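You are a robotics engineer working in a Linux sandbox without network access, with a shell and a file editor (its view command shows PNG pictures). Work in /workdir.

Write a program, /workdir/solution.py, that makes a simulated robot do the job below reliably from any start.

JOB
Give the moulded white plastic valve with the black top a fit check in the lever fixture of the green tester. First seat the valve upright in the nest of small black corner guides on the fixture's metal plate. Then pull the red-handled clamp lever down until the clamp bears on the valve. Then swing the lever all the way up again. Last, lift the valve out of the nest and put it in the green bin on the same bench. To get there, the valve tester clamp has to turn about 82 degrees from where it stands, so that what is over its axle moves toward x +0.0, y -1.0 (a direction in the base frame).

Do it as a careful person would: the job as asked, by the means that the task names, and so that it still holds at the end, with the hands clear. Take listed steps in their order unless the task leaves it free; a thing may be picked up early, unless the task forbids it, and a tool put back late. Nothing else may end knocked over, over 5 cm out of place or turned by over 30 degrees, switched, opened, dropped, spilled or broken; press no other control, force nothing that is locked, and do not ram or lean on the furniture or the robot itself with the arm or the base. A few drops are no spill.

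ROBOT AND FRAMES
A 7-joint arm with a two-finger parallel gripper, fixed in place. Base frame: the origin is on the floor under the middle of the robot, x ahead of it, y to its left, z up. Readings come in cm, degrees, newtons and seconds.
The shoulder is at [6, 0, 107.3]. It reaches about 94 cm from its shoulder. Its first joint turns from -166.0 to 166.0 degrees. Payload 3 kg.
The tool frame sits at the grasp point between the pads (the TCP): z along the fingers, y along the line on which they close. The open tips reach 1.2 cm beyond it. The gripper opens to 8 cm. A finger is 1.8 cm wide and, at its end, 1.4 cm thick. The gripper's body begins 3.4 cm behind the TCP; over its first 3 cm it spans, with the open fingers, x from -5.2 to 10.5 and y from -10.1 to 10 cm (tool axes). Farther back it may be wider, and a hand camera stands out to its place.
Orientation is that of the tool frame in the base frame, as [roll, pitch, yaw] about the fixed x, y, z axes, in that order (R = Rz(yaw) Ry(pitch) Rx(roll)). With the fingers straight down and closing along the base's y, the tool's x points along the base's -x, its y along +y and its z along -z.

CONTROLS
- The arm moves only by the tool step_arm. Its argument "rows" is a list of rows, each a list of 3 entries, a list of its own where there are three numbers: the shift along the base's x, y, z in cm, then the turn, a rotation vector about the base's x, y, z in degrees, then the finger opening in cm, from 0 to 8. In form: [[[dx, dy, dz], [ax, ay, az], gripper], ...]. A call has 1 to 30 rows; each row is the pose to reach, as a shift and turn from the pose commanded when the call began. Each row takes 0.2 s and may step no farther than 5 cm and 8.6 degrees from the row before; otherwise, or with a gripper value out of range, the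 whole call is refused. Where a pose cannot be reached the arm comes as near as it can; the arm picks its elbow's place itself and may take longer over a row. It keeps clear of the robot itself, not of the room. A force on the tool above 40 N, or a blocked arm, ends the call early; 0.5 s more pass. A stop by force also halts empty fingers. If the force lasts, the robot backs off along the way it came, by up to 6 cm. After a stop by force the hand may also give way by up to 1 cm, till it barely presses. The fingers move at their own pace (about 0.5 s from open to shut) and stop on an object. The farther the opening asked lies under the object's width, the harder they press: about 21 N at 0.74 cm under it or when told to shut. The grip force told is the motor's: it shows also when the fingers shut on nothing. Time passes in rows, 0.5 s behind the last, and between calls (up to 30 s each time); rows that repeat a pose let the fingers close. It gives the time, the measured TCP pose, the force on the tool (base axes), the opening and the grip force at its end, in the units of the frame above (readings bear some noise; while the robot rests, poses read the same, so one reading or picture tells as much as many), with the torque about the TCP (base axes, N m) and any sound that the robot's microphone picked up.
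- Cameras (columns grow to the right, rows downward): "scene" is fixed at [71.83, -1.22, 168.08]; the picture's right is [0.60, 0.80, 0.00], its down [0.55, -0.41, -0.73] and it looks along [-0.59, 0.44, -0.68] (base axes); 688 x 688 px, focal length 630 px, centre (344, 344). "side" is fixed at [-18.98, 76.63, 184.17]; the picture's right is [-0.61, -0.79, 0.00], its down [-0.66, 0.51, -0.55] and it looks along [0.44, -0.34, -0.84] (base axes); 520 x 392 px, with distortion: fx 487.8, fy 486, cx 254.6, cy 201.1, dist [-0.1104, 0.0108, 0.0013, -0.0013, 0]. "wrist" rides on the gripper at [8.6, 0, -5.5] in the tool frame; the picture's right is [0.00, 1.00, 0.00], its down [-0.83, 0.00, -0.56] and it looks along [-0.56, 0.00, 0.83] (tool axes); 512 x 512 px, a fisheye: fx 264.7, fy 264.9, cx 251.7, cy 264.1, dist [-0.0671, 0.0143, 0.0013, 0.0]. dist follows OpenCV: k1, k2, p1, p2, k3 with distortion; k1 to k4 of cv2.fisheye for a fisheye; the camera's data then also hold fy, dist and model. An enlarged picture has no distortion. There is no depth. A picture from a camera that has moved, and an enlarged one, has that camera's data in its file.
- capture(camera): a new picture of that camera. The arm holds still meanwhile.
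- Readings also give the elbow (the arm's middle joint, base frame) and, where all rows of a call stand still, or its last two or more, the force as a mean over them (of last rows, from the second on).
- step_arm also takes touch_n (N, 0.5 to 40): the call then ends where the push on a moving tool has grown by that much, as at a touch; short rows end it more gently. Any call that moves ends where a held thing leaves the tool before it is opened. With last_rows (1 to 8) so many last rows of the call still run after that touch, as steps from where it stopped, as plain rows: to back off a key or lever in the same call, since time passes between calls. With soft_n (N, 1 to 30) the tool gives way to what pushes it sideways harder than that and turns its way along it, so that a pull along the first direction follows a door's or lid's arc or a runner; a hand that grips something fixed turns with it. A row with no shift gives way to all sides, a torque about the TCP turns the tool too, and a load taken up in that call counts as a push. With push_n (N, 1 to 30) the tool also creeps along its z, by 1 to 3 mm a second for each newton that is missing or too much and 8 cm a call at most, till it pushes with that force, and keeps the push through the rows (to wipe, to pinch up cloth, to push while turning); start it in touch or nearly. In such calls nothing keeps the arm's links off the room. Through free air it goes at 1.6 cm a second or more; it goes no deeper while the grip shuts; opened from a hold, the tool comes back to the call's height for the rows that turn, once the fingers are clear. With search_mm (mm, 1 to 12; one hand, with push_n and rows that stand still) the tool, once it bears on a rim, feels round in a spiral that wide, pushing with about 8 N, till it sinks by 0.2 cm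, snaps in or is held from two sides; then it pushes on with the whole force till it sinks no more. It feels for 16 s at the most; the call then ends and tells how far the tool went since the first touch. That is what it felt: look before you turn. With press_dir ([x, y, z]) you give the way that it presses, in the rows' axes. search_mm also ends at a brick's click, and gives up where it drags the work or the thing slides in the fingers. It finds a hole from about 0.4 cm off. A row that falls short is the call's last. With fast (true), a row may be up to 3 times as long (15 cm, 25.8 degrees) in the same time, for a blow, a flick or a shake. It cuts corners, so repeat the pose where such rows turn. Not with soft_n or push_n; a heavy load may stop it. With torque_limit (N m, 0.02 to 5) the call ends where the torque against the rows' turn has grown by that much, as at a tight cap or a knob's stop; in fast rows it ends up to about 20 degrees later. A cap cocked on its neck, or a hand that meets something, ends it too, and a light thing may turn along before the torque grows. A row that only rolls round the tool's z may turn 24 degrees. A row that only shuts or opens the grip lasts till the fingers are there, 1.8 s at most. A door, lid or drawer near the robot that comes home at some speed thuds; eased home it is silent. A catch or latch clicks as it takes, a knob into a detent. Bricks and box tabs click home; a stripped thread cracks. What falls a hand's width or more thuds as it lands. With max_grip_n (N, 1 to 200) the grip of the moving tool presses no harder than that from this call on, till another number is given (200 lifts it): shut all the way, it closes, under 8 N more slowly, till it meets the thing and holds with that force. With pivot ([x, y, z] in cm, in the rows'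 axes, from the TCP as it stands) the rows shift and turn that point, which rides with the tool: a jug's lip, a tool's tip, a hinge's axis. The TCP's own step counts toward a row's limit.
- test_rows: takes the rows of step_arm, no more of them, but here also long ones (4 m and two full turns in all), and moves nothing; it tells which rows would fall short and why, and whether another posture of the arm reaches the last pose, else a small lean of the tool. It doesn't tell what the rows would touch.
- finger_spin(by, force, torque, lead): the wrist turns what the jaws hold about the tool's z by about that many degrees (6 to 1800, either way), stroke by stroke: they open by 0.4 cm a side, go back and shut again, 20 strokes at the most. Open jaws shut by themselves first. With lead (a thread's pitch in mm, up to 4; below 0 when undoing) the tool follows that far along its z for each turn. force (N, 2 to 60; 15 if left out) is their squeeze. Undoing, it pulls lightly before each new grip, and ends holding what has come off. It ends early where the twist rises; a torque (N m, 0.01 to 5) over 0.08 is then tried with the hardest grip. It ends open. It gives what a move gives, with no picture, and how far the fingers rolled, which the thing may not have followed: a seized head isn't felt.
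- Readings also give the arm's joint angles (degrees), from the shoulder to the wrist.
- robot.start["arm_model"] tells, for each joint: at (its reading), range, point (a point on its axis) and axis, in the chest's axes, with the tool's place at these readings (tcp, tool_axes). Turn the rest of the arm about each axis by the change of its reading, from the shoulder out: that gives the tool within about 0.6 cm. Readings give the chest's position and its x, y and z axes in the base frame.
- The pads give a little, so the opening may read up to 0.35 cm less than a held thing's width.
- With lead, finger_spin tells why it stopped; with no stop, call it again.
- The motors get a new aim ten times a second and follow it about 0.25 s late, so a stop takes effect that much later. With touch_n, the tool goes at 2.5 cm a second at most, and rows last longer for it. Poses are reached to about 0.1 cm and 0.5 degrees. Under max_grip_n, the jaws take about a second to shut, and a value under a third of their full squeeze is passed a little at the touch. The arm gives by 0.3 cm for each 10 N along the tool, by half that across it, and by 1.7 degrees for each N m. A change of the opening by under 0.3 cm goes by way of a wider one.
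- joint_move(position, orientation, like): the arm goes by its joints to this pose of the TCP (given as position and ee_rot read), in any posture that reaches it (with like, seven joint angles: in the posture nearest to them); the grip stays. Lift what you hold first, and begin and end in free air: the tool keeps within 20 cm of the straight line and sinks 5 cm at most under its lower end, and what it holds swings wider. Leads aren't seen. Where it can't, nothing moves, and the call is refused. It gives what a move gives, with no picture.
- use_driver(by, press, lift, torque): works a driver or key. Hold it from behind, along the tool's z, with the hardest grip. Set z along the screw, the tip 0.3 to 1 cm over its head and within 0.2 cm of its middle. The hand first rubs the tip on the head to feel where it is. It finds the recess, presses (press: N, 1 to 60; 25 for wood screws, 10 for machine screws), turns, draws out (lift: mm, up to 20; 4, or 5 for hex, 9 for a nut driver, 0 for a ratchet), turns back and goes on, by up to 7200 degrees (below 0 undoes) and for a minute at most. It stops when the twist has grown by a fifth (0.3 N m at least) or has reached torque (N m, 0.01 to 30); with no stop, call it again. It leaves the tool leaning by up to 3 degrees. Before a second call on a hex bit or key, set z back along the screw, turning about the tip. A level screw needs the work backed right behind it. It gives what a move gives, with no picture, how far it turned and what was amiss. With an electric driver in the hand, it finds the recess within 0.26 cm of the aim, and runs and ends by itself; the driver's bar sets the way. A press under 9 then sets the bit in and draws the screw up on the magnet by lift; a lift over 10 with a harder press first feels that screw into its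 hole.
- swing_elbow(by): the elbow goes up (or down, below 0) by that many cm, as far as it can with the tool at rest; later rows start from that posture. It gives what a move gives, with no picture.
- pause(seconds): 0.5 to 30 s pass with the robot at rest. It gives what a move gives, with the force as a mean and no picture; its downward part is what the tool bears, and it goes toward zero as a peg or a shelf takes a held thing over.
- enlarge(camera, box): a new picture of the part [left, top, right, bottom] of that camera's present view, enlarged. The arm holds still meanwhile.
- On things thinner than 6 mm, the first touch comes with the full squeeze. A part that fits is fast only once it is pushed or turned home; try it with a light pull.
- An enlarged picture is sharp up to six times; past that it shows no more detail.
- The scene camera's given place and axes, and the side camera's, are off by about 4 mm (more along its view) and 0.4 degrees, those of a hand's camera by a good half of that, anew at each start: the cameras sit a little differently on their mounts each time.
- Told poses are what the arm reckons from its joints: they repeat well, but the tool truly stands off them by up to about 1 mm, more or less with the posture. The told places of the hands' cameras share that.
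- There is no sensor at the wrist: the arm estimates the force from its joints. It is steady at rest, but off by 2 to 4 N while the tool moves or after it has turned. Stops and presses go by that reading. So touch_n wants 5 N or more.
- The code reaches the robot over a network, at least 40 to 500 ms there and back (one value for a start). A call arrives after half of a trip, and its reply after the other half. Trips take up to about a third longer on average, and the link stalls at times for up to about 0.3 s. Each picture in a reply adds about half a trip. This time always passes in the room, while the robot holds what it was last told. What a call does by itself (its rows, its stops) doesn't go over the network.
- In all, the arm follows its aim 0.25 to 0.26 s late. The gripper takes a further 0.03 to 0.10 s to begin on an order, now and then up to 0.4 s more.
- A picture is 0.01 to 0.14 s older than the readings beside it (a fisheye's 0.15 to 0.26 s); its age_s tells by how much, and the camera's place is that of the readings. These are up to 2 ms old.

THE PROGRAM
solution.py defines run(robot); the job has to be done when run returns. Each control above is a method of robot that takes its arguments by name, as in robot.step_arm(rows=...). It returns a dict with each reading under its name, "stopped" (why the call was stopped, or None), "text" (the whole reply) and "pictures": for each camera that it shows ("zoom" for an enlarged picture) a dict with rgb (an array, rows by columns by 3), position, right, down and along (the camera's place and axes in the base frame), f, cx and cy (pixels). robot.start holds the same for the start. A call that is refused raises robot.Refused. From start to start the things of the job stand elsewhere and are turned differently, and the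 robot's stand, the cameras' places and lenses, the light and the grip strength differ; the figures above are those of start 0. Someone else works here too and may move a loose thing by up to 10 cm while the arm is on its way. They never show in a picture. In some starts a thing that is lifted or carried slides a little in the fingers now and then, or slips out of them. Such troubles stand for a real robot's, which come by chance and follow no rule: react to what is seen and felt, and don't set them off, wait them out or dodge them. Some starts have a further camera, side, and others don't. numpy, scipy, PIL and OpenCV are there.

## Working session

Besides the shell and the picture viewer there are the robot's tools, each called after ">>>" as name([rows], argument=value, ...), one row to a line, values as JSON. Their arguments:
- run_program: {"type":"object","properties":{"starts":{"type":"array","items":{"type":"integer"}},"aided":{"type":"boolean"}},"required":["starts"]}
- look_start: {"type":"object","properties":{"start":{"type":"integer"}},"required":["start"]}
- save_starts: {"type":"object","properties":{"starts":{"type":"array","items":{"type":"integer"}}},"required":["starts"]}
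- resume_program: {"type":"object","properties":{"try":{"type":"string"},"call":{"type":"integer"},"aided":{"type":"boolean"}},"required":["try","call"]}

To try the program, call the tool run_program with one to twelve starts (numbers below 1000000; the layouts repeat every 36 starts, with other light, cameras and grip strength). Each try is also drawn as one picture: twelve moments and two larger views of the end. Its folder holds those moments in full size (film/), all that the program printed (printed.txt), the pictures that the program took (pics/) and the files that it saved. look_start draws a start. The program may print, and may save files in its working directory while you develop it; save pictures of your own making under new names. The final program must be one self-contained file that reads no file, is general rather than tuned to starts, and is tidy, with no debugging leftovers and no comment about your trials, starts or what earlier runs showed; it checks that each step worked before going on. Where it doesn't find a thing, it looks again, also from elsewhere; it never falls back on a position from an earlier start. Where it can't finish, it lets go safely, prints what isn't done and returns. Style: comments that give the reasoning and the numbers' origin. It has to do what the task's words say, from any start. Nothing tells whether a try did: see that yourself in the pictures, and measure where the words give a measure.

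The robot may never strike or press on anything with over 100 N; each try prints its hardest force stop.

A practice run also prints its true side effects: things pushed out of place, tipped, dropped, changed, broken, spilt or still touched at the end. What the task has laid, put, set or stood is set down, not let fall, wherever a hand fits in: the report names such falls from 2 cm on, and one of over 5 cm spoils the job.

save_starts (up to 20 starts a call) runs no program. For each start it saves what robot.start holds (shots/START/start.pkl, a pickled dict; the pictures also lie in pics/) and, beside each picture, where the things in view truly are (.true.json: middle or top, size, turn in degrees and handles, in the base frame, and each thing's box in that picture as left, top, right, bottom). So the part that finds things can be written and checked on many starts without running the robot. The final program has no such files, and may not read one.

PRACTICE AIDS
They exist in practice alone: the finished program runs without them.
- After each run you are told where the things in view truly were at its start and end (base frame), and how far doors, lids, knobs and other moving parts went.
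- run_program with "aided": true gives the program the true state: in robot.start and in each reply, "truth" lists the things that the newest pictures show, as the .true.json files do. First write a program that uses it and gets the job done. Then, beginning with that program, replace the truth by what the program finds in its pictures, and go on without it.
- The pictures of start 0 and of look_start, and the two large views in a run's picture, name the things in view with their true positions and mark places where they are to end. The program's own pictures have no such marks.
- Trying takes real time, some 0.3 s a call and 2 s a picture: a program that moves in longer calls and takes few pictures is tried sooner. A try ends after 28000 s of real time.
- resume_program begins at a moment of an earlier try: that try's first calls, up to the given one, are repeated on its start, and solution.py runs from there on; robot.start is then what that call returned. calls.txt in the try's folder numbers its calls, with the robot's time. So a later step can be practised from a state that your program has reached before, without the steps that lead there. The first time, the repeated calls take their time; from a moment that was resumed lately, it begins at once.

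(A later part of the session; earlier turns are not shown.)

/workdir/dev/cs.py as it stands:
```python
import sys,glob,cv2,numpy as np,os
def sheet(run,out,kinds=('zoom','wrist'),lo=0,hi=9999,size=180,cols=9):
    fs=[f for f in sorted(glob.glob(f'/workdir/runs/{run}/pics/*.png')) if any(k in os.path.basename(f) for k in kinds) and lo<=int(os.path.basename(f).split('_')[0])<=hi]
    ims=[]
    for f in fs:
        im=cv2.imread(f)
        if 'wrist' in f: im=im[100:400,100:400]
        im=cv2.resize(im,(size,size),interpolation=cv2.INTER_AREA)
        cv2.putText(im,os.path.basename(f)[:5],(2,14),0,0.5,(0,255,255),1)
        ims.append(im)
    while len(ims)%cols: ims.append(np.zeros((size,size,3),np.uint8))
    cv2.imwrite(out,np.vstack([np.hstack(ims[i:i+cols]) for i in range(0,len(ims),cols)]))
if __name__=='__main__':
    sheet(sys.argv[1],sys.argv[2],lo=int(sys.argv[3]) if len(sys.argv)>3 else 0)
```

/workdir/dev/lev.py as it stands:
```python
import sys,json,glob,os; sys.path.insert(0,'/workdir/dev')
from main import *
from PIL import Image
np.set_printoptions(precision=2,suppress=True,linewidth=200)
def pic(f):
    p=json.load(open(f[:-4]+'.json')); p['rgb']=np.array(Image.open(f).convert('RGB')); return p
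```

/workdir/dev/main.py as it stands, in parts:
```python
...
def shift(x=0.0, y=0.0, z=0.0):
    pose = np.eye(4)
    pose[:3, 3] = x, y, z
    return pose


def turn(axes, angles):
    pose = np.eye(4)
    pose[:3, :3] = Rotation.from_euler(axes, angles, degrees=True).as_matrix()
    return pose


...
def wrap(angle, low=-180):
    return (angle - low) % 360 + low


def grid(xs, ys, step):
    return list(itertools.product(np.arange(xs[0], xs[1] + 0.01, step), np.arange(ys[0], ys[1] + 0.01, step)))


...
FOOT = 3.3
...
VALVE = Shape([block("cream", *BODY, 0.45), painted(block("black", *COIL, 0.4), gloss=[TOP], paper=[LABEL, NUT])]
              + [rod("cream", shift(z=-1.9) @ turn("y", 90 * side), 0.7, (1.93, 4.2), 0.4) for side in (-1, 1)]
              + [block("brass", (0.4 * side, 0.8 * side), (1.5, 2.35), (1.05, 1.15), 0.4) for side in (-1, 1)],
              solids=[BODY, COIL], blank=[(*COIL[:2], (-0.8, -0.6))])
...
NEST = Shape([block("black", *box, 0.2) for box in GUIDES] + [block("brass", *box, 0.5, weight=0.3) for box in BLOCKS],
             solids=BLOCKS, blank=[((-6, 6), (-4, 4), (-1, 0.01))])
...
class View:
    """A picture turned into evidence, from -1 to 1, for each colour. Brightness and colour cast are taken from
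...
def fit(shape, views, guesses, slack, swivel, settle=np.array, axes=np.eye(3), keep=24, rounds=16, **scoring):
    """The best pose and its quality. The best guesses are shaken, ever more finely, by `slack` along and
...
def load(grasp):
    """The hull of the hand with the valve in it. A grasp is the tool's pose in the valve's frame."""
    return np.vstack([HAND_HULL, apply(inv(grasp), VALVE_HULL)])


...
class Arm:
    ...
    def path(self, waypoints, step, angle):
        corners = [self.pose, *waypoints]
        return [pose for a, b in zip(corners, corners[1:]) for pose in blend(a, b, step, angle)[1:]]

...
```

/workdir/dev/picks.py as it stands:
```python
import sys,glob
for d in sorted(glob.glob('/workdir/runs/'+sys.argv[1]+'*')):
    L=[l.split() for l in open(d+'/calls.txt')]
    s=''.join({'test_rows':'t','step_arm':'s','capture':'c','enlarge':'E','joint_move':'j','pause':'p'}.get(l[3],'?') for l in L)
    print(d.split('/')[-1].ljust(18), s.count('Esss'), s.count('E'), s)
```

View /tmp/s1.png

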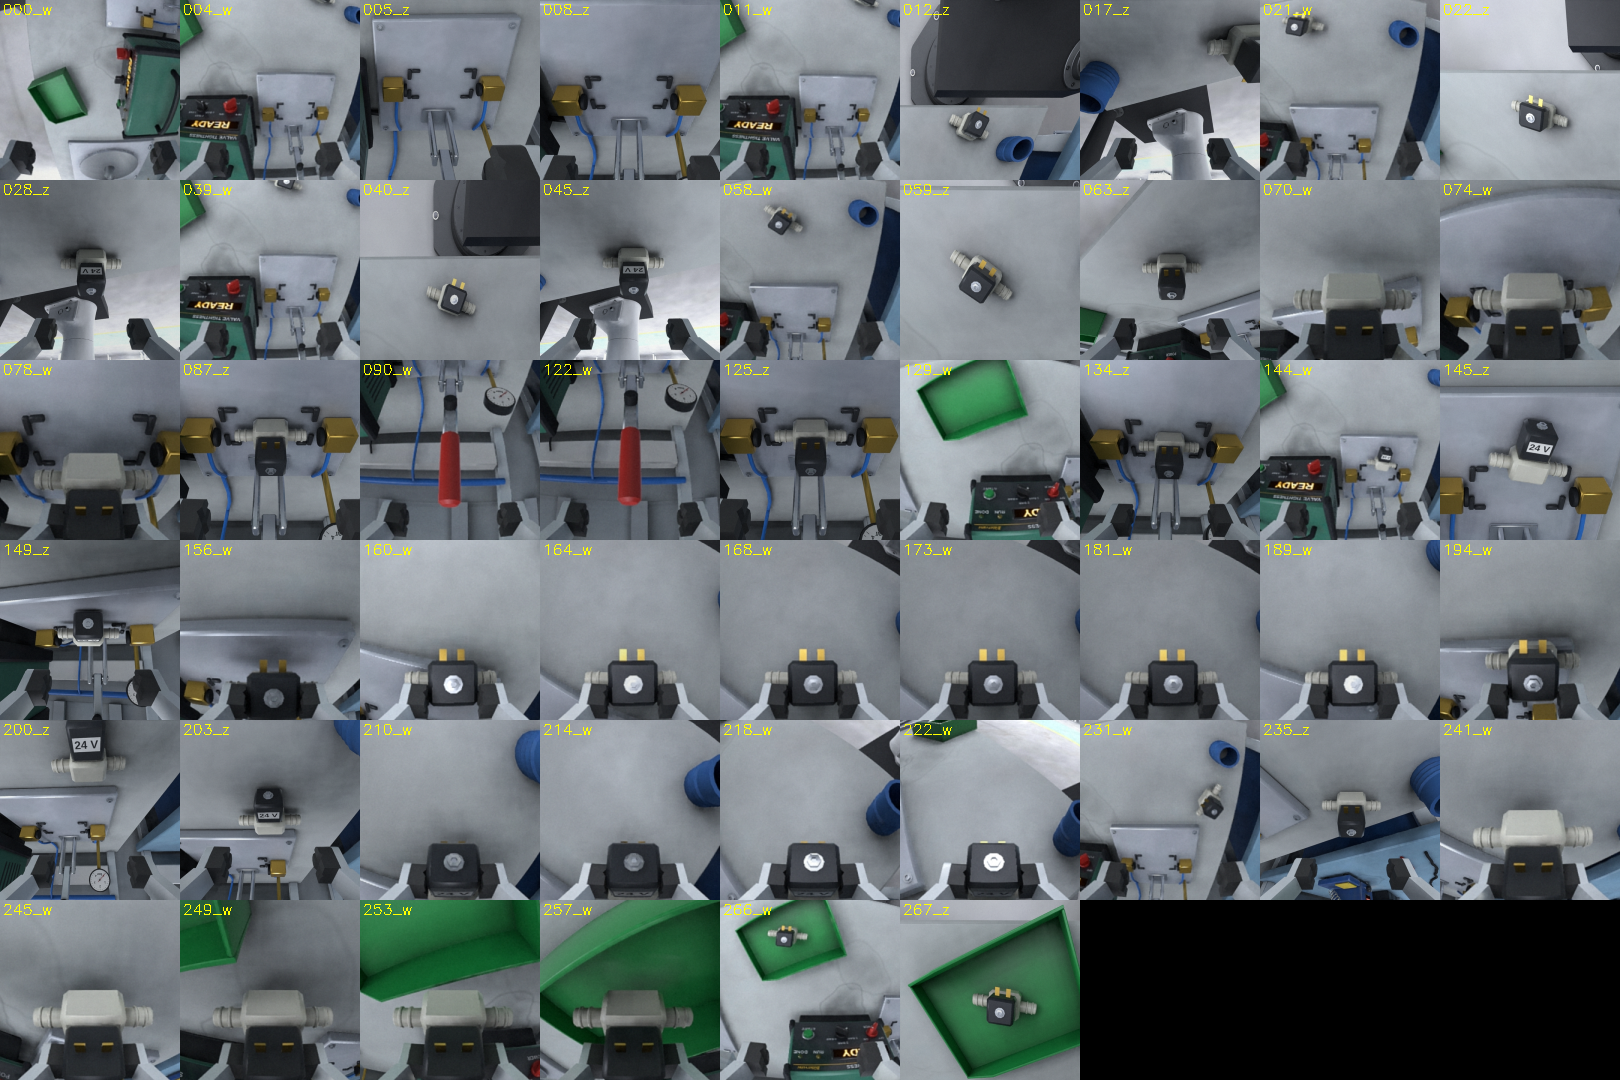

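>>> run_program(starts=[935869,645414,136419,331590,535431,750517,927192,662038,154099,425348,635653,77321])

```text
start 935869: the program ran to its end; ended at 181 s after 98 calls; force stops 0; side effects: none; picture: runs/053_start935869/film.png
truly, at the start (base frame, cm): solenoid valve middle [0.5, 32.4, 88.3], turned 87.0 degrees; valve tester nest top [15.0, 63.0, 87.0], turned 0.0 degrees; valve tester clamp middle [15.0, 69.5, 106.8], turned to 85.0 degrees (shut -3.0, open 85.0); parts bin middle [32.4, 38.1, 88.0], turned -12.0 degrees
truly, at the end (base frame, cm): solenoid valve middle [32.5, 37.8, 88.6], turned -13.0 degrees; valve tester nest top [15.0, 63.0, 87.0], turned 0.0 degrees; valve tester clamp middle [15.0, 69.5, 106.8], turned to 85.0 degrees (shut -3.0, open 85.0); parts bin middle [32.4, 38.1, 88.0], turned -12.0 degrees; valve tester power switch middle [31.7, 54.9, 95.0], turned to 90.0 degrees (shut 0.0, open 90.0); valve tester air dial middle [39.5, 54.9, 95.0], turned to 0.0 degrees (shut 0.0, open 120.0); hose cuff middle [6.3, 38.0, 87.7], turned 90.0 degrees; valve tester start button middle [47.3, 55.4, 95.0], slid to -0.0 (shut 0.0, open 0.4); valve tester right sealing cup middle [22.0, 63.0, 88.7], slid to -0.0 (shut 0.0, open 2.6); valve tester left sealing cup middle [8.0, 63.0, 88.7], slid to -0.0 (shut 0.0, open 2.6)
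truly, parts that move: valve tester clamp turns from -3 (shut) to 85 (open) degrees: 85 at the start, -0.7 to 85 on the way, 85 at the end; valve tester power switch turns from 0 (shut) to 90 (open) degrees: 90 at the start, 90 to 90 on the way, 90 at the end; valve tester air dial turns from 0 (shut) to 120 (open) degrees: 0 at the start, 0 to 0 on the way, 0 at the end; valve tester start button slides from 0 (shut) to 4 (open) mm: -0 at the start, -0 to -0 on the way, -0 at the end; valve tester right sealing cup slides from 0 (shut) to 26 (open) mm: -0 at the start, -0 to -0 on the way, -0 at the end; valve tester left sealing cup slides from 0 (shut) to 26 (open) mm: -0 at the start, -0 to -0 on the way, -0 at the end; solder station heat knob turns from 0 (shut) to 270 (open) degrees: 0 at the start, 0 to 0 on the way, 0 at the end

start 645414: the program ran to its end; ended at 235 s after 111 calls; force stops 0; side effects: none; picture: runs/053_start645414/film.png
truly, at the start (base frame, cm): solenoid valve middle [28.9, 36.8, 88.3], turned -102.0 degrees; valve tester nest top [20.0, 63.0, 87.0], turned 0.0 degrees; valve tester clamp middle [20.0, 69.5, 106.8], turned to 85.0 degrees (shut -3.0, open 85.0); parts bin middle [57.0, 39.8, 88.0], turned 26.0 degrees
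truly, at the end (base frame, cm): solenoid valve middle [56.9, 39.5, 88.6], turned 125.0 degrees; valve tester nest top [20.0, 63.0, 87.0], turned 0.0 degrees; valve tester clamp middle [20.0, 69.5, 106.8], turned to 85.0 degrees (shut -3.0, open 85.0); parts bin middle [57.0, 39.8, 88.0], turned 26.0 degrees; valve tester start button middle [52.3, 55.4, 95.0], slid to -0.0 (shut 0.0, open 0.4); valve tester air dial middle [44.5, 54.9, 95.0], turned to 0.0 degrees (shut 0.0, open 120.0); valve tester power switch middle [36.7, 54.9, 95.0], turned to 90.0 degrees (shut 0.0, open 90.0); valve tester right sealing cup middle [27.0, 63.0, 88.7], slid to -0.0 (shut 0.0, open 2.6)
truly, parts that move: valve tester clamp turns from -3 (shut) to 85 (open) degrees: 85 at the start, -0.7 to 85 on the way, 85 at the end; valve tester power switch turns from 0 (shut) to 90 (open) degrees: 90 at the start, 90 to 90 on the way, 90 at the end; valve tester air dial turns from 0 (shut) to 120 (open) degrees: 0 at the start, 0 to 0 on the way, 0 at the end; valve tester start button slides from 0 (shut) to 4 (open) mm: -0 at the start, -0 to -0 on the way, -0 at the end; valve tester right sealing cup slides from 0 (shut) to 26 (open) mm: -0 at the start, -0 to -0 on the way, -0 at the end; valve tester left sealing cup slides from 0 (shut) to 26 (open) mm: -0 at the start, -0 to -0 on the way, -0 at the end; valve bench top drawer slides from 0 (shut) to 382 (open) mm: 0 at the start, 0 to 0 on the way, 0 at the end; valve bench middle drawer slides from 0 (shut) to 382 (open) mm: 0 at the start, 0 to 0 on the way, 0 at the end

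start 136419: the program ran to its end; ended at 200 s after 99 calls; force stops 0; side effects: none; picture: runs/053_start136419/film.png
truly, at the start (base frame, cm): solenoid valve middle [22.3, 33.7, 88.3], turned -82.0 degrees; valve tester nest top [20.0, 63.0, 87.0], turned 0.0 degrees; valve tester clamp middle [20.0, 69.5, 106.8], turned to 85.0 degrees (shut -3.0, open 85.0); parts bin middle [41.3, 40.3, 88.0], turned -173.0 degrees
truly, at the end (base frame, cm): solenoid valve middle [41.1, 40.5, 88.6], turned -54.0 degrees; valve tester nest top [20.0, 63.0, 87.0], turned 0.0 degrees; valve tester clamp middle [20.0, 69.5, 106.8], turned to 85.0 degrees (shut -3.0, open 85.0); parts bin middle [41.3, 40.3, 88.0], turned -173.0 degrees; valve tester start button middle [52.3, 55.4, 95.0], slid to -0.0 (shut 0.0, open 0.4); valve tester air dial middle [44.5, 54.9, 95.0], turned to 0.0 degrees (shut 0.0, open 120.0); valve tester power switch middle [36.7, 54.9, 95.0], turned to 90.0 degrees (shut 0.0, open 90.0); valve tester right sealing cup middle [27.0, 63.0, 88.7], slid to -0.0 (shut 0.0, open 2.6)
truly, parts that move: valve tester clamp turns from -3 (shut) to 85 (open) degrees: 85 at the start, -0.7 to 85 on the way, 85 at the end; valve tester power switch turns from 0 (shut) to 90 (open) degrees: 90 at the start, 90 to 90 on the way, 90 at the end; valve tester air dial turns from 0 (shut) to 120 (open) degrees: 0 at the start, 0 to 0 on the way, 0 at the end; valve tester right sealing cup slides from 0 (shut) to 26 (open) mm: -0 at the start, -0 to -0 on the way, -0 at the end; valve tester start button slides from 0 (shut) to 4 (open) mm: -0 at the start, -0 to -0 on the way, -0 at the end; valve tester left sealing cup slides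 from 0 (shut) to 26 (open) mm: -0 at the start, -0 to -0 on the way, -0 at the end; valve bench top drawer slides from 0 (shut) to 382 (open) mm: 0 at the start, 0 to 0 on the way, 0 at the end; valve bench middle drawer slides from 0 (shut) to 382 (open) mm: 0 at the start, 0 to 0 on the way, 0 at the end

start 331590: the program ran to its end; ended at 204 s after 108 calls; force stops 0; side effects: none; picture: runs/053_start331590/film.png
truly, at the start (base frame, cm): solenoid valve middle [39.3, -3.9, 88.3], turned -126.0 degrees; valve tester nest top [63.0, -20.0, 87.0], turned -90.0 degrees; valve tester clamp middle [69.5, -20.0, 106.8], turned to 85.0 degrees (shut -3.0, open 85.0); parts bin middle [41.7, -53.3, 88.0], turned -75.0 degrees
truly, at the end (base frame, cm): solenoid valve middle [41.6, -52.8, 88.6], turned 45.0 degrees; valve tester nest top [63.0, -20.0, 87.0], turned -90.0 degrees; valve tester clamp middle [69.5, -20.0, 106.8], turned to 85.0 degrees (shut -3.0, open 85.0); parts bin middle [41.7, -53.3, 88.0], turned -75.0 degrees; valve tester start button middle [55.4, -52.3, 95.0], slid to -0.0 (shut 0.0, open 0.4); valve tester air dial middle [54.9, -44.5, 95.0], turned to 0.0 degrees (shut 0.0, open 120.0); valve tester power switch middle [54.9, -36.7, 95.0], turned to 90.0 degrees (shut 0.0, open 90.0); valve tester right sealing cup middle [63.0, -27.0, 88.7], slid to -0.0 (shut 0.0, open 2.6)
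truly, parts that move: valve tester clamp turns from -3 (shut) to 85 (open) degrees: 85 at the start, -0.7 to 85 on the way, 85 at the end; valve tester power switch turns from 0 (shut) to 90 (open) degrees: 90 at the start, 90 to 90 on the way, 90 at the end; valve tester air dial turns from 0 (shut) to 120 (open) degrees: 0 at the start, 0 to 0 on the way, 0 at the end; valve tester start button slides from 0 (shut) to 4 (open) mm: -0 at the start, -0 to -0 on the way, -0 at the end; valve tester right sealing cup slides from 0 (shut) to 26 (open) mm: -0 at the start, -0 to -0 on the way, -0 at the end; valve tester left sealing cup slides from 0 (shut) to 26 (open) mm: -0 at the start, -0 to -0 on the way, -0 at the end; solder station heat knob turns from 0 (shut) to 270 (open) degrees: 0 at the start, 0 to 0 on the way, 0 at the end

start 535431: the program ran to its end; ended at 204 s after 109 calls; force stops 0; side effects: none; picture: runs/053_start535431/film.png
truly, at the start (base frame, cm): solenoid valve middle [7.4, 29.6, 88.3], turned 97.0 degrees; valve tester nest top [15.0, 63.0, 87.0], turned 0.0 degrees; valve tester clamp middle [15.0, 69.5, 106.8], turned to 85.0 degrees (shut -3.0, open 85.0); parts bin middle [56.9, 42.7, 88.0], turned -75.0 degrees; valve tester power switch middle [31.7, 54.9, 95.0], turned to 90.0 degrees (shut 0.0, open 90.0)
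truly, at the end (base frame, cm): solenoid valve middle [56.7, 42.7, 88.6], turned -75.0 degrees; valve tester nest top [15.0, 63.0, 87.0], turned 0.0 degrees; valve tester clamp middle [15.0, 69.5, 106.8], turned to 85.0 degrees (shut -3.0, open 85.0); parts bin middle [56.9, 42.7, 88.0], turned -75.0 degrees; valve tester start button middle [47.3, 55.4, 95.0], slid to -0.0 (shut 0.0, open 0.4); valve tester air dial middle [39.5, 54.9, 95.0], turned to 0.0 degrees (shut 0.0, open 120.0); valve tester power switch middle [31.7, 54.9, 95.0], turned to 90.0 degrees (shut 0.0, open 90.0); valve tester right sealing cup middle [22.0, 63.0, 88.7], slid to -0.0 (shut 0.0, open 2.6)
truly, parts that move: valve tester clamp turns from -3 (shut) to 85 (open) degrees: 85 at the start, -0.7 to 85 on the way, 85 at the end; valve tester power switch turns from 0 (shut) to 90 (open) degrees: 90 at the start, 90 to 90 on the way, 90 at the end; valve tester air dial turns from 0 (shut) to 120 (open) degrees: 0 at the start, 0 to 0 on the way, 0 at the end; valve tester right sealing cup slides from 0 (shut) to 26 (open) mm: -0 at the start, -0 to -0 on the way, -0 at the end; valve tester start button slides from 0 (shut) to 4 (open) mm: -0 at the start, -0 to -0 on the way, -0 at the end; valve tester left sealing cup slides from 0 (shut) to 26 (open) mm: -0 at the start, -0 to -0 on the way, -0 at the end; valve bench top drawer slides from 0 (shut) to 382 (open) mm: 0 at the start, 0 to 0 on the way, 0 at the end; valve bench middle drawer slides from 0 (shut) to 382 (open) mm: 0 at the start, 0 to 0 on the way, 0 at the end

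start 750517: the program ran to its end; ended at 208 s after 107 calls; force stops 0; side effects: none; picture: runs/053_start750517/film.png
truly, at the start (base frame, cm): solenoid valve middle [3.4, 38.0, 88.3], turned -164.0 degrees; valve tester nest top [15.0, 63.0, 87.0], turned 0.0 degrees; valve tester clamp middle [15.0, 69.5, 106.8], turned to 85.0 degrees (shut -3.0, open 85.0); parts bin middle [35.6, 40.1, 88.0], turned -150.0 degrees; valve tester power switch middle [31.7, 54.9, 95.0], turned to 90.0 degrees (shut 0.0, open 90.0); valve tester air dial middle [39.5, 54.9, 95.0], turned to 0.0 degrees (shut 0.0, open 120.0); valve tester right sealing cup middle [22.0, 63.0, 88.7], slid to -0.0 (shut 0.0, open 2.6); valve tester left sealing cup middle [8.0, 63.0, 88.7], slid to -0.0 (shut 0.0, open 2.6); valve tester start button middle [47.3, 55.4, 95.0], slid to -0.0 (shut 0.0, open 0.4)
truly, at the end (base frame, cm): solenoid valve middle [35.0, 39.9, 88.6], turned 150.0 degrees; valve tester nest top [15.0, 63.0, 87.0], turned 0.0 degrees; valve tester clamp middle [15.0, 69.5, 106.8], turned to 85.0 degrees (shut -3.0, open 85.0); parts bin middle [35.6, 40.1, 88.0], turned -150.0 degrees; valve tester start button middle [47.3, 55.4, 95.0], slid to -0.0 (shut 0.0, open 0.4); valve tester air dial middle [39.5, 54.9, 95.0], turned to 0.0 degrees (shut 0.0, open 120.0); valve tester power switch middle [31.7, 54.9, 95.0], turned to 90.0 degrees (shut 0.0, open 90.0); valve tester right sealing cup middle [22.0, 63.0, 88.7], slid to -0.0 (shut 0.0, open 2.6)
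truly, parts that move: valve tester clamp turns from -3 (shut) to 85 (open) degrees: 85 at the start, -0.7 to 85 on the way, 85 at the end; valve tester power switch turns from 0 (shut) to 90 (open) degrees: 90 at the start, 90 to 90 on the way, 90 at the end; valve tester air dial turns from 0 (shut) to 120 (open) degrees: 0 at the start, 0 to 0 on the way, 0 at the end; valve tester right sealing cup slides from 0 (shut) to 26 (open) mm: -0 at the start, -0 to -0 on the way, -0 at the end; valve tester left sealing cup slides from 0 (shut) to 26 (open) mm: -0 at the start, -0 to -0 on the way, -0 at the end; valve tester start button slides from 0 (shut) to 4 (open) mm: -0 at the start, -0 to -0 on the way, -0 at the end; valve bench top drawer slides from 0 (shut) to 382 (open) mm: 0 at the start, 0 to 0 on the way, 0 at the end; valve bench middle drawer slides from 0 (shut) to 382 (open) mm: 0 at the start, 0 to 0 on the way, 0 at the end

start 927192: the program ran to its end; ended at 192 s after 103 calls; force stops 0; side effects: none; picture: runs/053_start927192/film.png
truly, at the start (base frame, cm): solenoid valve middle [22.2, 32.3, 88.3], turned -160.0 degrees; valve tester nest top [15.0, 63.0, 87.0], turned 0.0 degrees; valve tester clamp middle [15.0, 69.5, 106.8], turned to 85.0 degrees (shut -3.0, open 85.0); parts bin middle [57.8, 41.7, 88.0], turned 120.0 degrees; valve tester power switch middle [31.7, 54.9, 95.0], turned to 90.0 degrees (shut 0.0, open 90.0); valve tester air dial middle [39.5, 54.9, 95.0], turned to 0.0 degrees (shut 0.0, open 120.0); hose cuff middle [9.7, 38.0, 87.7], turned 90.0 degrees
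truly, at the end (base frame, cm): solenoid valve middle [57.4, 41.7, 88.6], turned 120.0 degrees; valve tester nest top [15.0, 63.0, 87.0], turned 0.0 degrees; valve tester clamp middle [15.0, 69.5, 106.8], turned to 85.0 degrees (shut -3.0, open 85.0); parts bin middle [57.8, 41.7, 88.0], turned 120.0 degrees; valve tester start button middle [47.3, 55.4, 95.0], slid to -0.0 (shut 0.0, open 0.4); valve tester air dial middle [39.5, 54.9, 95.0], turned to 0.0 degrees (shut 0.0, open 120.0); valve tester power switch middle [31.7, 54.9, 95.0], turned to 90.0 degrees (shut 0.0, open 90.0); valve tester right sealing cup middle [22.0, 63.0, 88.7], slid to -0.0 (shut 0.0, open 2.6)
truly, parts that move: valve tester clamp turns from -3 (shut) to 85 (open) degrees: 85 at the start, -0.7 to 85 on the way, 85 at the end; valve tester power switch turns from 0 (shut) to 90 (open) degrees: 90 at the start, 90 to 90 on the way, 90 at the end; valve tester air dial turns from 0 (shut) to 120 (open) degrees: 0 at the start, 0 to 0 on the way, 0 at the end; valve tester start button slides from 0 (shut) to 4 (open) mm: -0 at the start, -0 to -0 on the way, -0 at the end; valve tester right sealing cup slides from 0 (shut) to 26 (open) mm: -0 at the start, -0 to -0 on the way, -0 at the end; valve tester left sealing cup slides from 0 (shut) to 26 (open) mm: -0 at the start, -0 to -0 on the way, -0 at the end; valve bench top drawer slides from 0 (shut) to 382 (open) mm: 0 at the start, 0 to 0 on the way, 0 at the end; valve bench middle drawer slides from 0 (shut) to 382 (open) mm: 0 at the start, 0 to 0 on the way, 0 at the end

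start 662038: the program ran to its end; ended at 207 s after 113 calls; force stops 0; side effects: none; picture: runs/053_start662038/film.png
truly, at the start (base frame, cm): solenoid valve middle [15.3, 41.2, 88.3], turned 56.0 degrees; valve tester nest top [15.0, 63.0, 87.0], turned 0.0 degrees; valve tester clamp middle [15.0, 69.5, 106.8], turned to 85.0 degrees (shut -3.0, open 85.0); parts bin middle [54.8, 46.1, 88.0], turned 172.0 degrees; valve tester power switch middle [31.7, 54.9, 95.0], turned to 90.0 degrees (shut 0.0, open 90.0); valve tester air dial middle [39.5, 54.9, 95.0], turned to 0.0 degrees (shut 0.0, open 120.0); valve tester right sealing cup middle [22.0, 63.0, 88.7], slid to -0.0 (shut 0.0, open 2.6); valve tester start button middle [47.3, 55.4, 95.0], slid to -0.0 (shut 0.0, open 0.4); hose cuff middle [5.4, 38.0, 87.7], turned 90.0 degrees; water strainer middle [28.4, 82.2, 148.5], turned -3.0 degrees; valve tester left sealing cup middle [8.0, 63.0, 88.7], slid to -0.0 (shut 0.0, open 2.6)
truly, at the end (base frame, cm): solenoid valve middle [55.0, 46.0, 88.6], turned -8.0 degrees; valve tester nest top [15.0, 63.0, 87.0], turned 0.0 degrees; valve tester clamp middle [15.0, 69.5, 106.8], turned to 85.0 degrees (shut -3.0, open 85.0); parts bin middle [54.8, 46.1, 88.0], turned 172.0 degrees; valve tester start button middle [47.3, 55.4, 95.0], slid to -0.0 (shut 0.0, open 0.4); valve tester air dial middle [39.5, 54.9, 95.0], turned to 0.0 degrees (shut 0.0, open 120.0); valve tester power switch middle [31.7, 54.9, 95.0], turned to 90.0 degrees (shut 0.0, open 90.0); valve tester right sealing cup middle [22.0, 63.0, 88.7], slid to -0.0 (shut 0.0, open 2.6)
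truly, parts that move: valve tester clamp turns from -3 (shut) to 85 (open) degrees: 85 at the start, -0.7 to 85 on the way, 85 at the end; valve tester power switch turns from 0 (shut) to 90 (open) degrees: 90 at the start, 90 to 90 on the way, 90 at the end; valve tester air dial turns from 0 (shut) to 120 (open) degrees: 0 at the start, 0 to 0 on the way, 0 at the end; valve tester right sealing cup slides from 0 (shut) to 26 (open) mm: -0 at the start, -0 to -0 on the way, -0 at the end; valve tester start button slides from 0 (shut) to 4 (open) mm: -0 at the start, -0 to -0 on the way, -0 at the end; valve tester left sealing cup slides from 0 (shut) to 26 (open) mm: -0 at the start, -0 to -0 on the way, -0 at the end; valve bench top drawer slides from 0 (shut) to 382 (open) mm: 0 at the start, 0 to 0 on the way, 0 at the end; valve bench middle drawer slides from 0 (shut) to 382 (open) mm: 0 at the start, 0 to 0 on the way, 0 at the end

start 154099: the program ran to its end; ended at 353 s after 160 calls; force stops 0; side effects: none; picture: runs/053_start154099/film.png
truly, at the start (base frame, cm): solenoid valve middle [18.0, 29.2, 88.3], turned -19.0 degrees; valve tester nest top [20.0, 63.0, 87.0], turned 0.0 degrees; valve tester clamp middle [20.0, 69.5, 106.8], turned to 85.0 degrees (shut -3.0, open 85.0); parts bin middle [60.1, 43.1, 88.0], turned -40.0 degrees
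truly, at the end (base frame, cm): solenoid valve middle [59.8, 43.2, 88.6], turned 140.0 degrees; valve tester nest top [20.0, 63.0, 87.0], turned 0.0 degrees; valve tester clamp middle [20.0, 69.5, 106.8], turned to 85.0 degrees (shut -3.0, open 85.0); parts bin middle [60.1, 43.1, 88.0], turned -40.0 degrees; valve tester start button middle [52.3, 55.4, 95.0], slid to -0.0 (shut 0.0, open 0.4); valve tester air dial middle [44.5, 54.9, 95.0], turned to 0.0 degrees (shut 0.0, open 120.0); valve tester power switch middle [36.7, 54.9, 95.0], turned to 90.0 degrees (shut 0.0, open 90.0); valve tester right sealing cup middle [27.0, 63.0, 88.7], slid to -0.0 (shut 0.0, open 2.6)
truly, parts that move: valve tester clamp turns from -3 (shut) to 85 (open) degrees: 85 at the start, -0.7 to 85 on the way, 85 at the end; valve tester power switch turns from 0 (shut) to 90 (open) degrees: 90 at the start, 90 to 90 on the way, 90 at the end; valve tester air dial turns from 0 (shut) to 120 (open) degrees: 0 at the start, 0 to 0 on the way, 0 at the end; valve tester start button slides from 0 (shut) to 4 (open) mm: -0 at the start, -0 to -0 on the way, -0 at the end; valve tester right sealing cup slides from 0 (shut) to 26 (open) mm: -0 at the start, -0 to -0 on the way, -0 at the end; valve tester left sealing cup slides from 0 (shut) to 26 (open) mm: -0 at the start, -0 to -0 on the way, -0 at the end; solder station heat knob turns from 0 (shut) to 270 (open) degrees: 0 at the start, 0 to 0 on the way, 0 at the end; brush balancer turntable turns from 0 (shut) to 360 (open) degrees: 0 at the start, 0 to 0 on the way, 0 at the end

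start 425348: the program ran to its end; ended at 183 s after 103 calls; force stops 0; side effects: none; picture: runs/053_start425348/film.png
truly, at the start (base frame, cm): solenoid valve middle [32.8, 30.6, 88.3], turned -148.0 degrees; valve tester nest top [25.0, 63.0, 87.0], turned 0.0 degrees; valve tester clamp middle [25.0, 69.5, 106.8], turned to 85.0 degrees (shut -3.0, open 85.0); parts bin middle [56.4, 41.1, 88.0], turned 43.0 degrees
truly, at the end (base frame, cm): solenoid valve middle [56.5, 41.0, 88.6], turned 143.0 degrees; valve tester nest top [25.0, 63.0, 87.0], turned 0.0 degrees; valve tester clamp middle [25.0, 69.5, 106.8], turned to 85.0 degrees (shut -3.0, open 85.0); parts bin middle [56.4, 41.1, 88.0], turned 43.0 degrees; valve tester start button middle [57.3, 55.4, 95.0], slid to -0.0 (shut 0.0, open 0.4); valve tester air dial middle [49.5, 54.9, 95.0], turned to 0.0 degrees (shut 0.0, open 120.0); valve tester power switch middle [41.7, 54.9, 95.0], turned to 90.0 degrees (shut 0.0, open 90.0); valve tester right sealing cup middle [32.0, 63.0, 88.7], slid to -0.0 (shut 0.0, open 2.6)
truly, parts that move: valve tester clamp turns from -3 (shut) to 85 (open) degrees: 85 at the start, -0.7 to 85 on the way, 85 at the end; valve tester power switch turns from 0 (shut) to 90 (open) degrees: 90 at the start, 90 to 90 on the way, 90 at the end; valve tester air dial turns from 0 (shut) to 120 (open) degrees: 0 at the start, 0 to 0 on the way, 0 at the end; valve tester right sealing cup slides from 0 (shut) to 26 (open) mm: -0 at the start, -0 to -0 on the way, -0 at the end; valve tester start button slides from 0 (shut) to 4 (open) mm: -0 at the start, -0 to -0 on the way, -0 at the end; valve tester left sealing cup slides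 from 0 (shut) to 26 (open) mm: -0 at the start, -0 to -0 on the way, -0 at the end; valve bench top drawer slides from 0 (shut) to 382 (open) mm: 0 at the start, 0 to 0 on the way, 0 at the end; valve bench middle drawer slides from 0 (shut) to 382 (open) mm: 0 at the start, 0 to 0 on the way, 0 at the end

start 635653: the program ran to its end; ended at 224 s after 133 calls; force stops 0; side effects: none; picture: runs/053_start635653/film.png
truly, at the start (base frame, cm): solenoid valve middle [24.0, 29.7, 88.3], turned 29.0 degrees; valve tester nest top [20.0, 63.0, 87.0], turned 0.0 degrees; valve tester clamp middle [20.0, 69.5, 106.8], turned to 85.0 degrees (shut -3.0, open 85.0); parts bin middle [68.7, 43.9, 88.0], turned -123.0 degrees; valve tester left sealing cup middle [13.0, 63.0, 88.7], slid to -0.0 (shut 0.0, open 2.6); hose cuff middle [17.7, 38.0, 87.7], turned 90.0 degrees
truly, at the end (base frame, cm): solenoid valve middle [68.3, 43.7, 88.6], turned -43.0 degrees; valve tester nest top [20.0, 63.0, 87.0], turned 0.0 degrees; valve tester clamp middle [20.0, 69.5, 106.8], turned to 85.0 degrees (shut -3.0, open 85.0); parts bin middle [68.7, 43.9, 88.0], turned -123.0 degrees; valve tester start button middle [52.3, 55.4, 95.0], slid to -0.0 (shut 0.0, open 0.4); valve tester air dial middle [44.5, 54.9, 95.0], turned to 0.0 degrees (shut 0.0, open 120.0); valve tester power switch middle [36.7, 54.9, 95.0], turned to 90.0 degrees (shut 0.0, open 90.0); hose cuff middle [17.7, 38.0, 87.7], turned 90.0 degrees
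truly, parts that move: valve tester clamp turns from -3 (shut) to 85 (open) degrees: 85 at the start, -0.7 to 85 on the way, 85 at the end; valve tester left sealing cup slides from 0 (shut) to 26 (open) mm: -0 at the start, -0 to -0 on the way, -0 at the end; valve tester power switch turns from 0 (shut) to 90 (open) degrees: 90 at the start, 90 to 90 on the way, 90 at the end; valve tester air dial turns from 0 (shut) to 120 (open) degrees: 0 at the start, 0 to 0 on the way, 0 at the end; valve tester right sealing cup slides from 0 (shut) to 26 (open) mm: -0 at the start, -0 to -0 on the way, -0 at the end; valve tester start button slides from 0 (shut) to 4 (open) mm: -0 at the start, -0 to -0 on the way, -0 at the end; valve bench top drawer slides from 0 (shut) to 382 (open) mm: 0 at the start, 0 to 0 on the way, 0 at the end; valve bench middle drawer slides from 0 (shut) to 382 (open) mm: 0 at the start, 0 to 0 on the way, 0 at the end

start 77321: the program ran to its end; ended at 215 s after 106 calls; force stops 0; side effects: none; picture: runs/053_start77321/film.png
truly, at the start (base frame, cm): solenoid valve middle [28.2, 48.2, 88.3], turned -162.0 degrees; valve tester nest top [20.0, 68.0, 87.0], turned 0.0 degrees; valve tester clamp middle [20.0, 74.5, 106.8], turned to 85.0 degrees (shut -3.0, open 85.0); parts bin middle [61.3, 44.9, 88.0], turned 156.0 degrees
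truly, at the end (base frame, cm): solenoid valve middle [61.4, 44.8, 88.6], turned 156.0 degrees; valve tester nest top [20.0, 68.0, 87.0], turned 0.0 degrees; valve tester clamp middle [20.0, 74.5, 106.8], turned to 85.0 degrees (shut -3.0, open 85.0); parts bin middle [61.3, 44.9, 88.0], turned 156.0 degrees; valve tester start button middle [52.3, 60.4, 95.0], slid to -0.0 (shut 0.0, open 0.4); valve tester air dial middle [44.5, 59.9, 95.0], turned to 0.0 degrees (shut 0.0, open 120.0); valve tester power switch middle [36.7, 59.9, 95.0], turned to 90.0 degrees (shut 0.0, open 90.0); valve tester right sealing cup middle [27.0, 68.0, 88.7], slid to -0.0 (shut 0.0, open 2.6); hose cuff middle [16.6, 43.0, 87.7], turned 90.0 degrees
truly, parts that move: valve tester clamp turns from -3 (shut) to 85 (open) degrees: 85 at the start, -0.7 to 85 on the way, 85 at the end; valve tester power switch turns from 0 (shut) to 90 (open) degrees: 90 at the start, 90 to 90 on the way, 90 at the end; valve tester air dial turns from 0 (shut) to 120 (open) degrees: 0 at the start, 0 to 0 on the way, 0 at the end; valve tester start button slides from 0 (shut) to 4 (open) mm: -0 at the start, -0 to -0 on the way, -0 at the end; valve tester right sealing cup slides from 0 (shut) to 26 (open) mm: -0 at the start, -0 to -0 on the way, -0 at the end; valve tester left sealing cup slides from 0 (shut) to 26 (open) mm: -0 at the start, -0 to -0 on the way, -0 at the end; brush balancer turntable turns from 0 (shut) to 360 (open) degrees: 0 at the start, 0 to 0 on the way, 0 at the end
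```

```bash
cd /workdir && python dev/picks.py 053; cat runs/05[23]_*/printed.txt | head; python - <<'E'
import random,glob
used={int(d.split('start')[-1]) for d in glob.glob('/workdir/runs/*_start*')}
random.seed(5)
ls=list(range(36)); random.shuffle(ls)
nums=[]
for l in ls:
    while True:
        n=36*random.randrange(300,27000)+l
        if n not in used: break
    nums.append(n)
for i in range(0,36,12): print(nums[i:i+12])
E
```

```text
053_start136419    2 8 tssjcEsEscEtssEssstscctscctscctsssssEsccssssssssssspssssssssspssccsEssjctssEssstscctscctscctssssscE
053_start154099    5 16 tscEsEscEEtssEssstscctssssscEtsEssssscEttssEssstscctscctscctscctscctsssssEsccsssssssssssspssssssssspssccsEssjctssEtsEssssssjcEtsEssstscctscctscctscctscctssssscE
053_start331590    2 9 tscEsEscEtssEtsEssstscctscctscctscctsssssEsccssssssssssspssssssssspssccsEssjctssEssstscctscctscctscctssssscE
053_start425348    2 9 tscEsEscEtsEtsEssstscctscctscctsssssEsccsssssssssssspssssssssspssccsEssctssEssstscctscctscctscctssssscE
053_start535431    2 8 tscEsEscEtssEssstscctscctscctscctsssssEsccssssssssssspssssssssspssccsEssjctssEssstscctscctscctscctscctssssscE
053_start635653    3 12 tssjcEsEscEtsEtsEtsEssstscctscctscctsssssEtsEssstscctsssssEsccssssssssssspssssssssspssccsEssjctssEssstscctscctscctscctscctscctssssscE
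053_start645414    2 8 tjjjjjscEsEscEtssEssstscctscctscctsssssEsccssssssssssspssssssssspssccsEssjctssEssstscctscctscctscctscctssssscE
053_start662038    3 10 tscEsEscEtsEssstsssscEtsEssstscctscctsssssEsccsssssssssspssssssssspssccsEssjctssEssstscctscctscctscctscctsssssjcE
053_start750517    3 10 tscEsEscEtssEssstsssscEtsEssstscctscctsssssEsccsssssssssssspssssssssspssccsEssjctssEssstscctscctscctssssscE
053_start77321     2 8 tsscEsEscEtsEssstscctscctscctsssssEsccsssssssssssspssssssssspssccsEssjctssEssstscctscctscctscctscctssssscE
053_start927192    2 8 tscEsEscEtsEssstscctscctscctsssssEsccssssssssssspssssssssspssccsEssctssEssstscctscctscctscctscctssssscE
053_start935869    2 8 tsscEsEscEttssEssstscctscctscctsssssEsccsssssssssssspssssssssspssccsEsctssEssstscctscctscctssssscE
[206450, 207188, 352063, 380785, 245447, 646914, 810405, 748936, 252370, 225099, 825501, 243050]
[462854, 363244, 36239, 500226, 206568, 182698, 322002, 87649, 402281, 366276, 722263, 702231]
[14771, 713847, 810509, 845636, 409412, 88675, 376440, 430013, 371845, 577941, 832342, 383308]
```

```bash
cd /workdir && python dev/cs.py 053_start635653 /tmp/a.png 0 && python dev/cs.py 053_start154099 /tmp/b.png 0 && python -c "
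import cv2,numpy as np
im=np.vstack([cv2.imread('/tmp/a.png'),cv2.imread('/tmp/b.png')]); cv2.imwrite('/tmp/s1.png',cv2.resize(im,None,fx=.85,fy=.85,interpolation=cv2.INTER_AREA))"
```

```text
(no output)
```

View /tmp/s1.png

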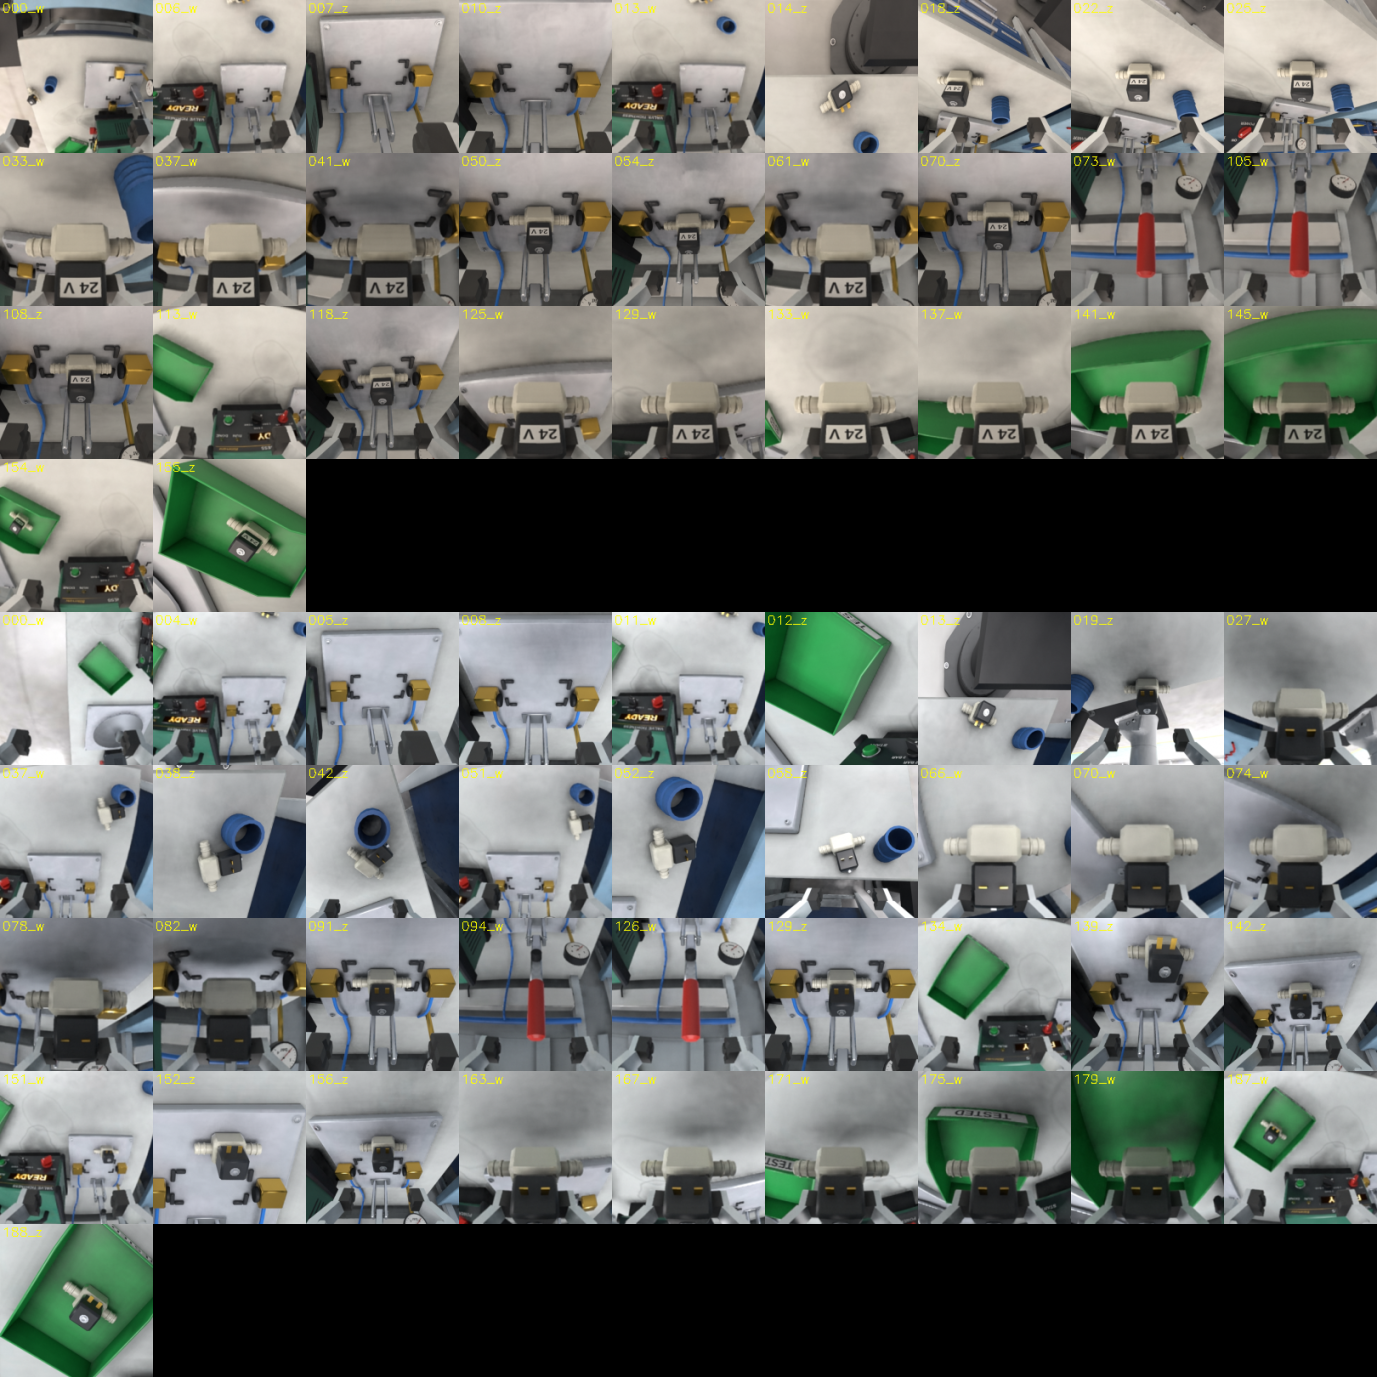

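```bash
cd /workdir && cat > dev/seat.py <<'E'
import sys; sys.path.insert(0,'/workdir/dev')
from lev import *
from multiprocessing import Pool
def one(d):
    fs=sorted(glob.glob(d+'/pics/*.png')); zs=[f for f in fs if 'zoom' in f]; ws=[f for f in fs if 'wrist' in f and '000_' not in f]
    p=pic(zs[1]); pos=np.array(p['position']); r=np.array(p['right'])
    yaw=np.degrees(np.arctan2(-r[1],-r[0]))
    n0=shift(pos[0],pos[1],87)@turn('z',round(yaw/45)*45)@shift(0,18.7)
    tint=View(pic(ws[0]),n0).tint
    nest,m=fit(NEST,[View(p,n0,tint)],[n0@shift(x,y) for x,y in grid((-2,2),(-2,2),.25)],(.3,.3,0),(0,0,2),keep=6,rounds=12)
    out=[]
    for f in zs[2:]:
        j=json.load(open(f[:-4]+'.json'))
        if norm(np.array(j['position'])-pos)<1.0:
            g=[nest@shift(x,y,FOOT)@turn('z',a) for x,y in grid((-1,1),(-1,1),.5) for a in (0,180)]
            v,q=fit(VALVE,[View(pic(f),nest,tint)],g,(.5,.5,0),(0,0,5),keep=6,rounds=10)
            l=inv(nest)@v; out.append((l[0,3],l[1,3],wrap(np.degrees(np.arctan2(l[1,0],l[0,0]))*2)/2,q))
    return d[-16:],np.array(out)
if __name__=='__main__':
    R=Pool(2).map(one,sorted(sum((glob.glob('/workdir/runs/'+a+'*') for a in sys.argv[1:]),[])),1)
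    last=np.array([o[-1] for _,o in R if len(o)])
    print(len(last),'x,y,yaw,q percentiles'); print(np.percentile(last,[0,5,50,95,100],axis=0))
    for d,o in R:
        if len(o)!=2 or abs(o[:,:2]).max()>.45: print(d,o.round(2).tolist())
E
time python dev/seat.py 050 051 052 053
```

```text
48 x,y,yaw,q percentiles
[[-0.41 -0.29 -3.36  0.75]
 [-0.18 -0.13 -3.21  0.77]
 [ 0.01  0.13  0.31  0.83]
 [ 0.28  0.31  2.88  0.9 ]
 [ 0.36  0.41  3.13  0.92]]
/051_start527067 [[0.12, 0.24, 2.65, 0.81]]
/053_start635653 [[-0.42, 1.13, -2.03, 0.92], [-0.41, 0.17, -2.85, 0.92], [-0.4, 0.18, -2.95, 0.92]]
real	1m20.226s
user	2m25.282s
sys	0m4.720s
```

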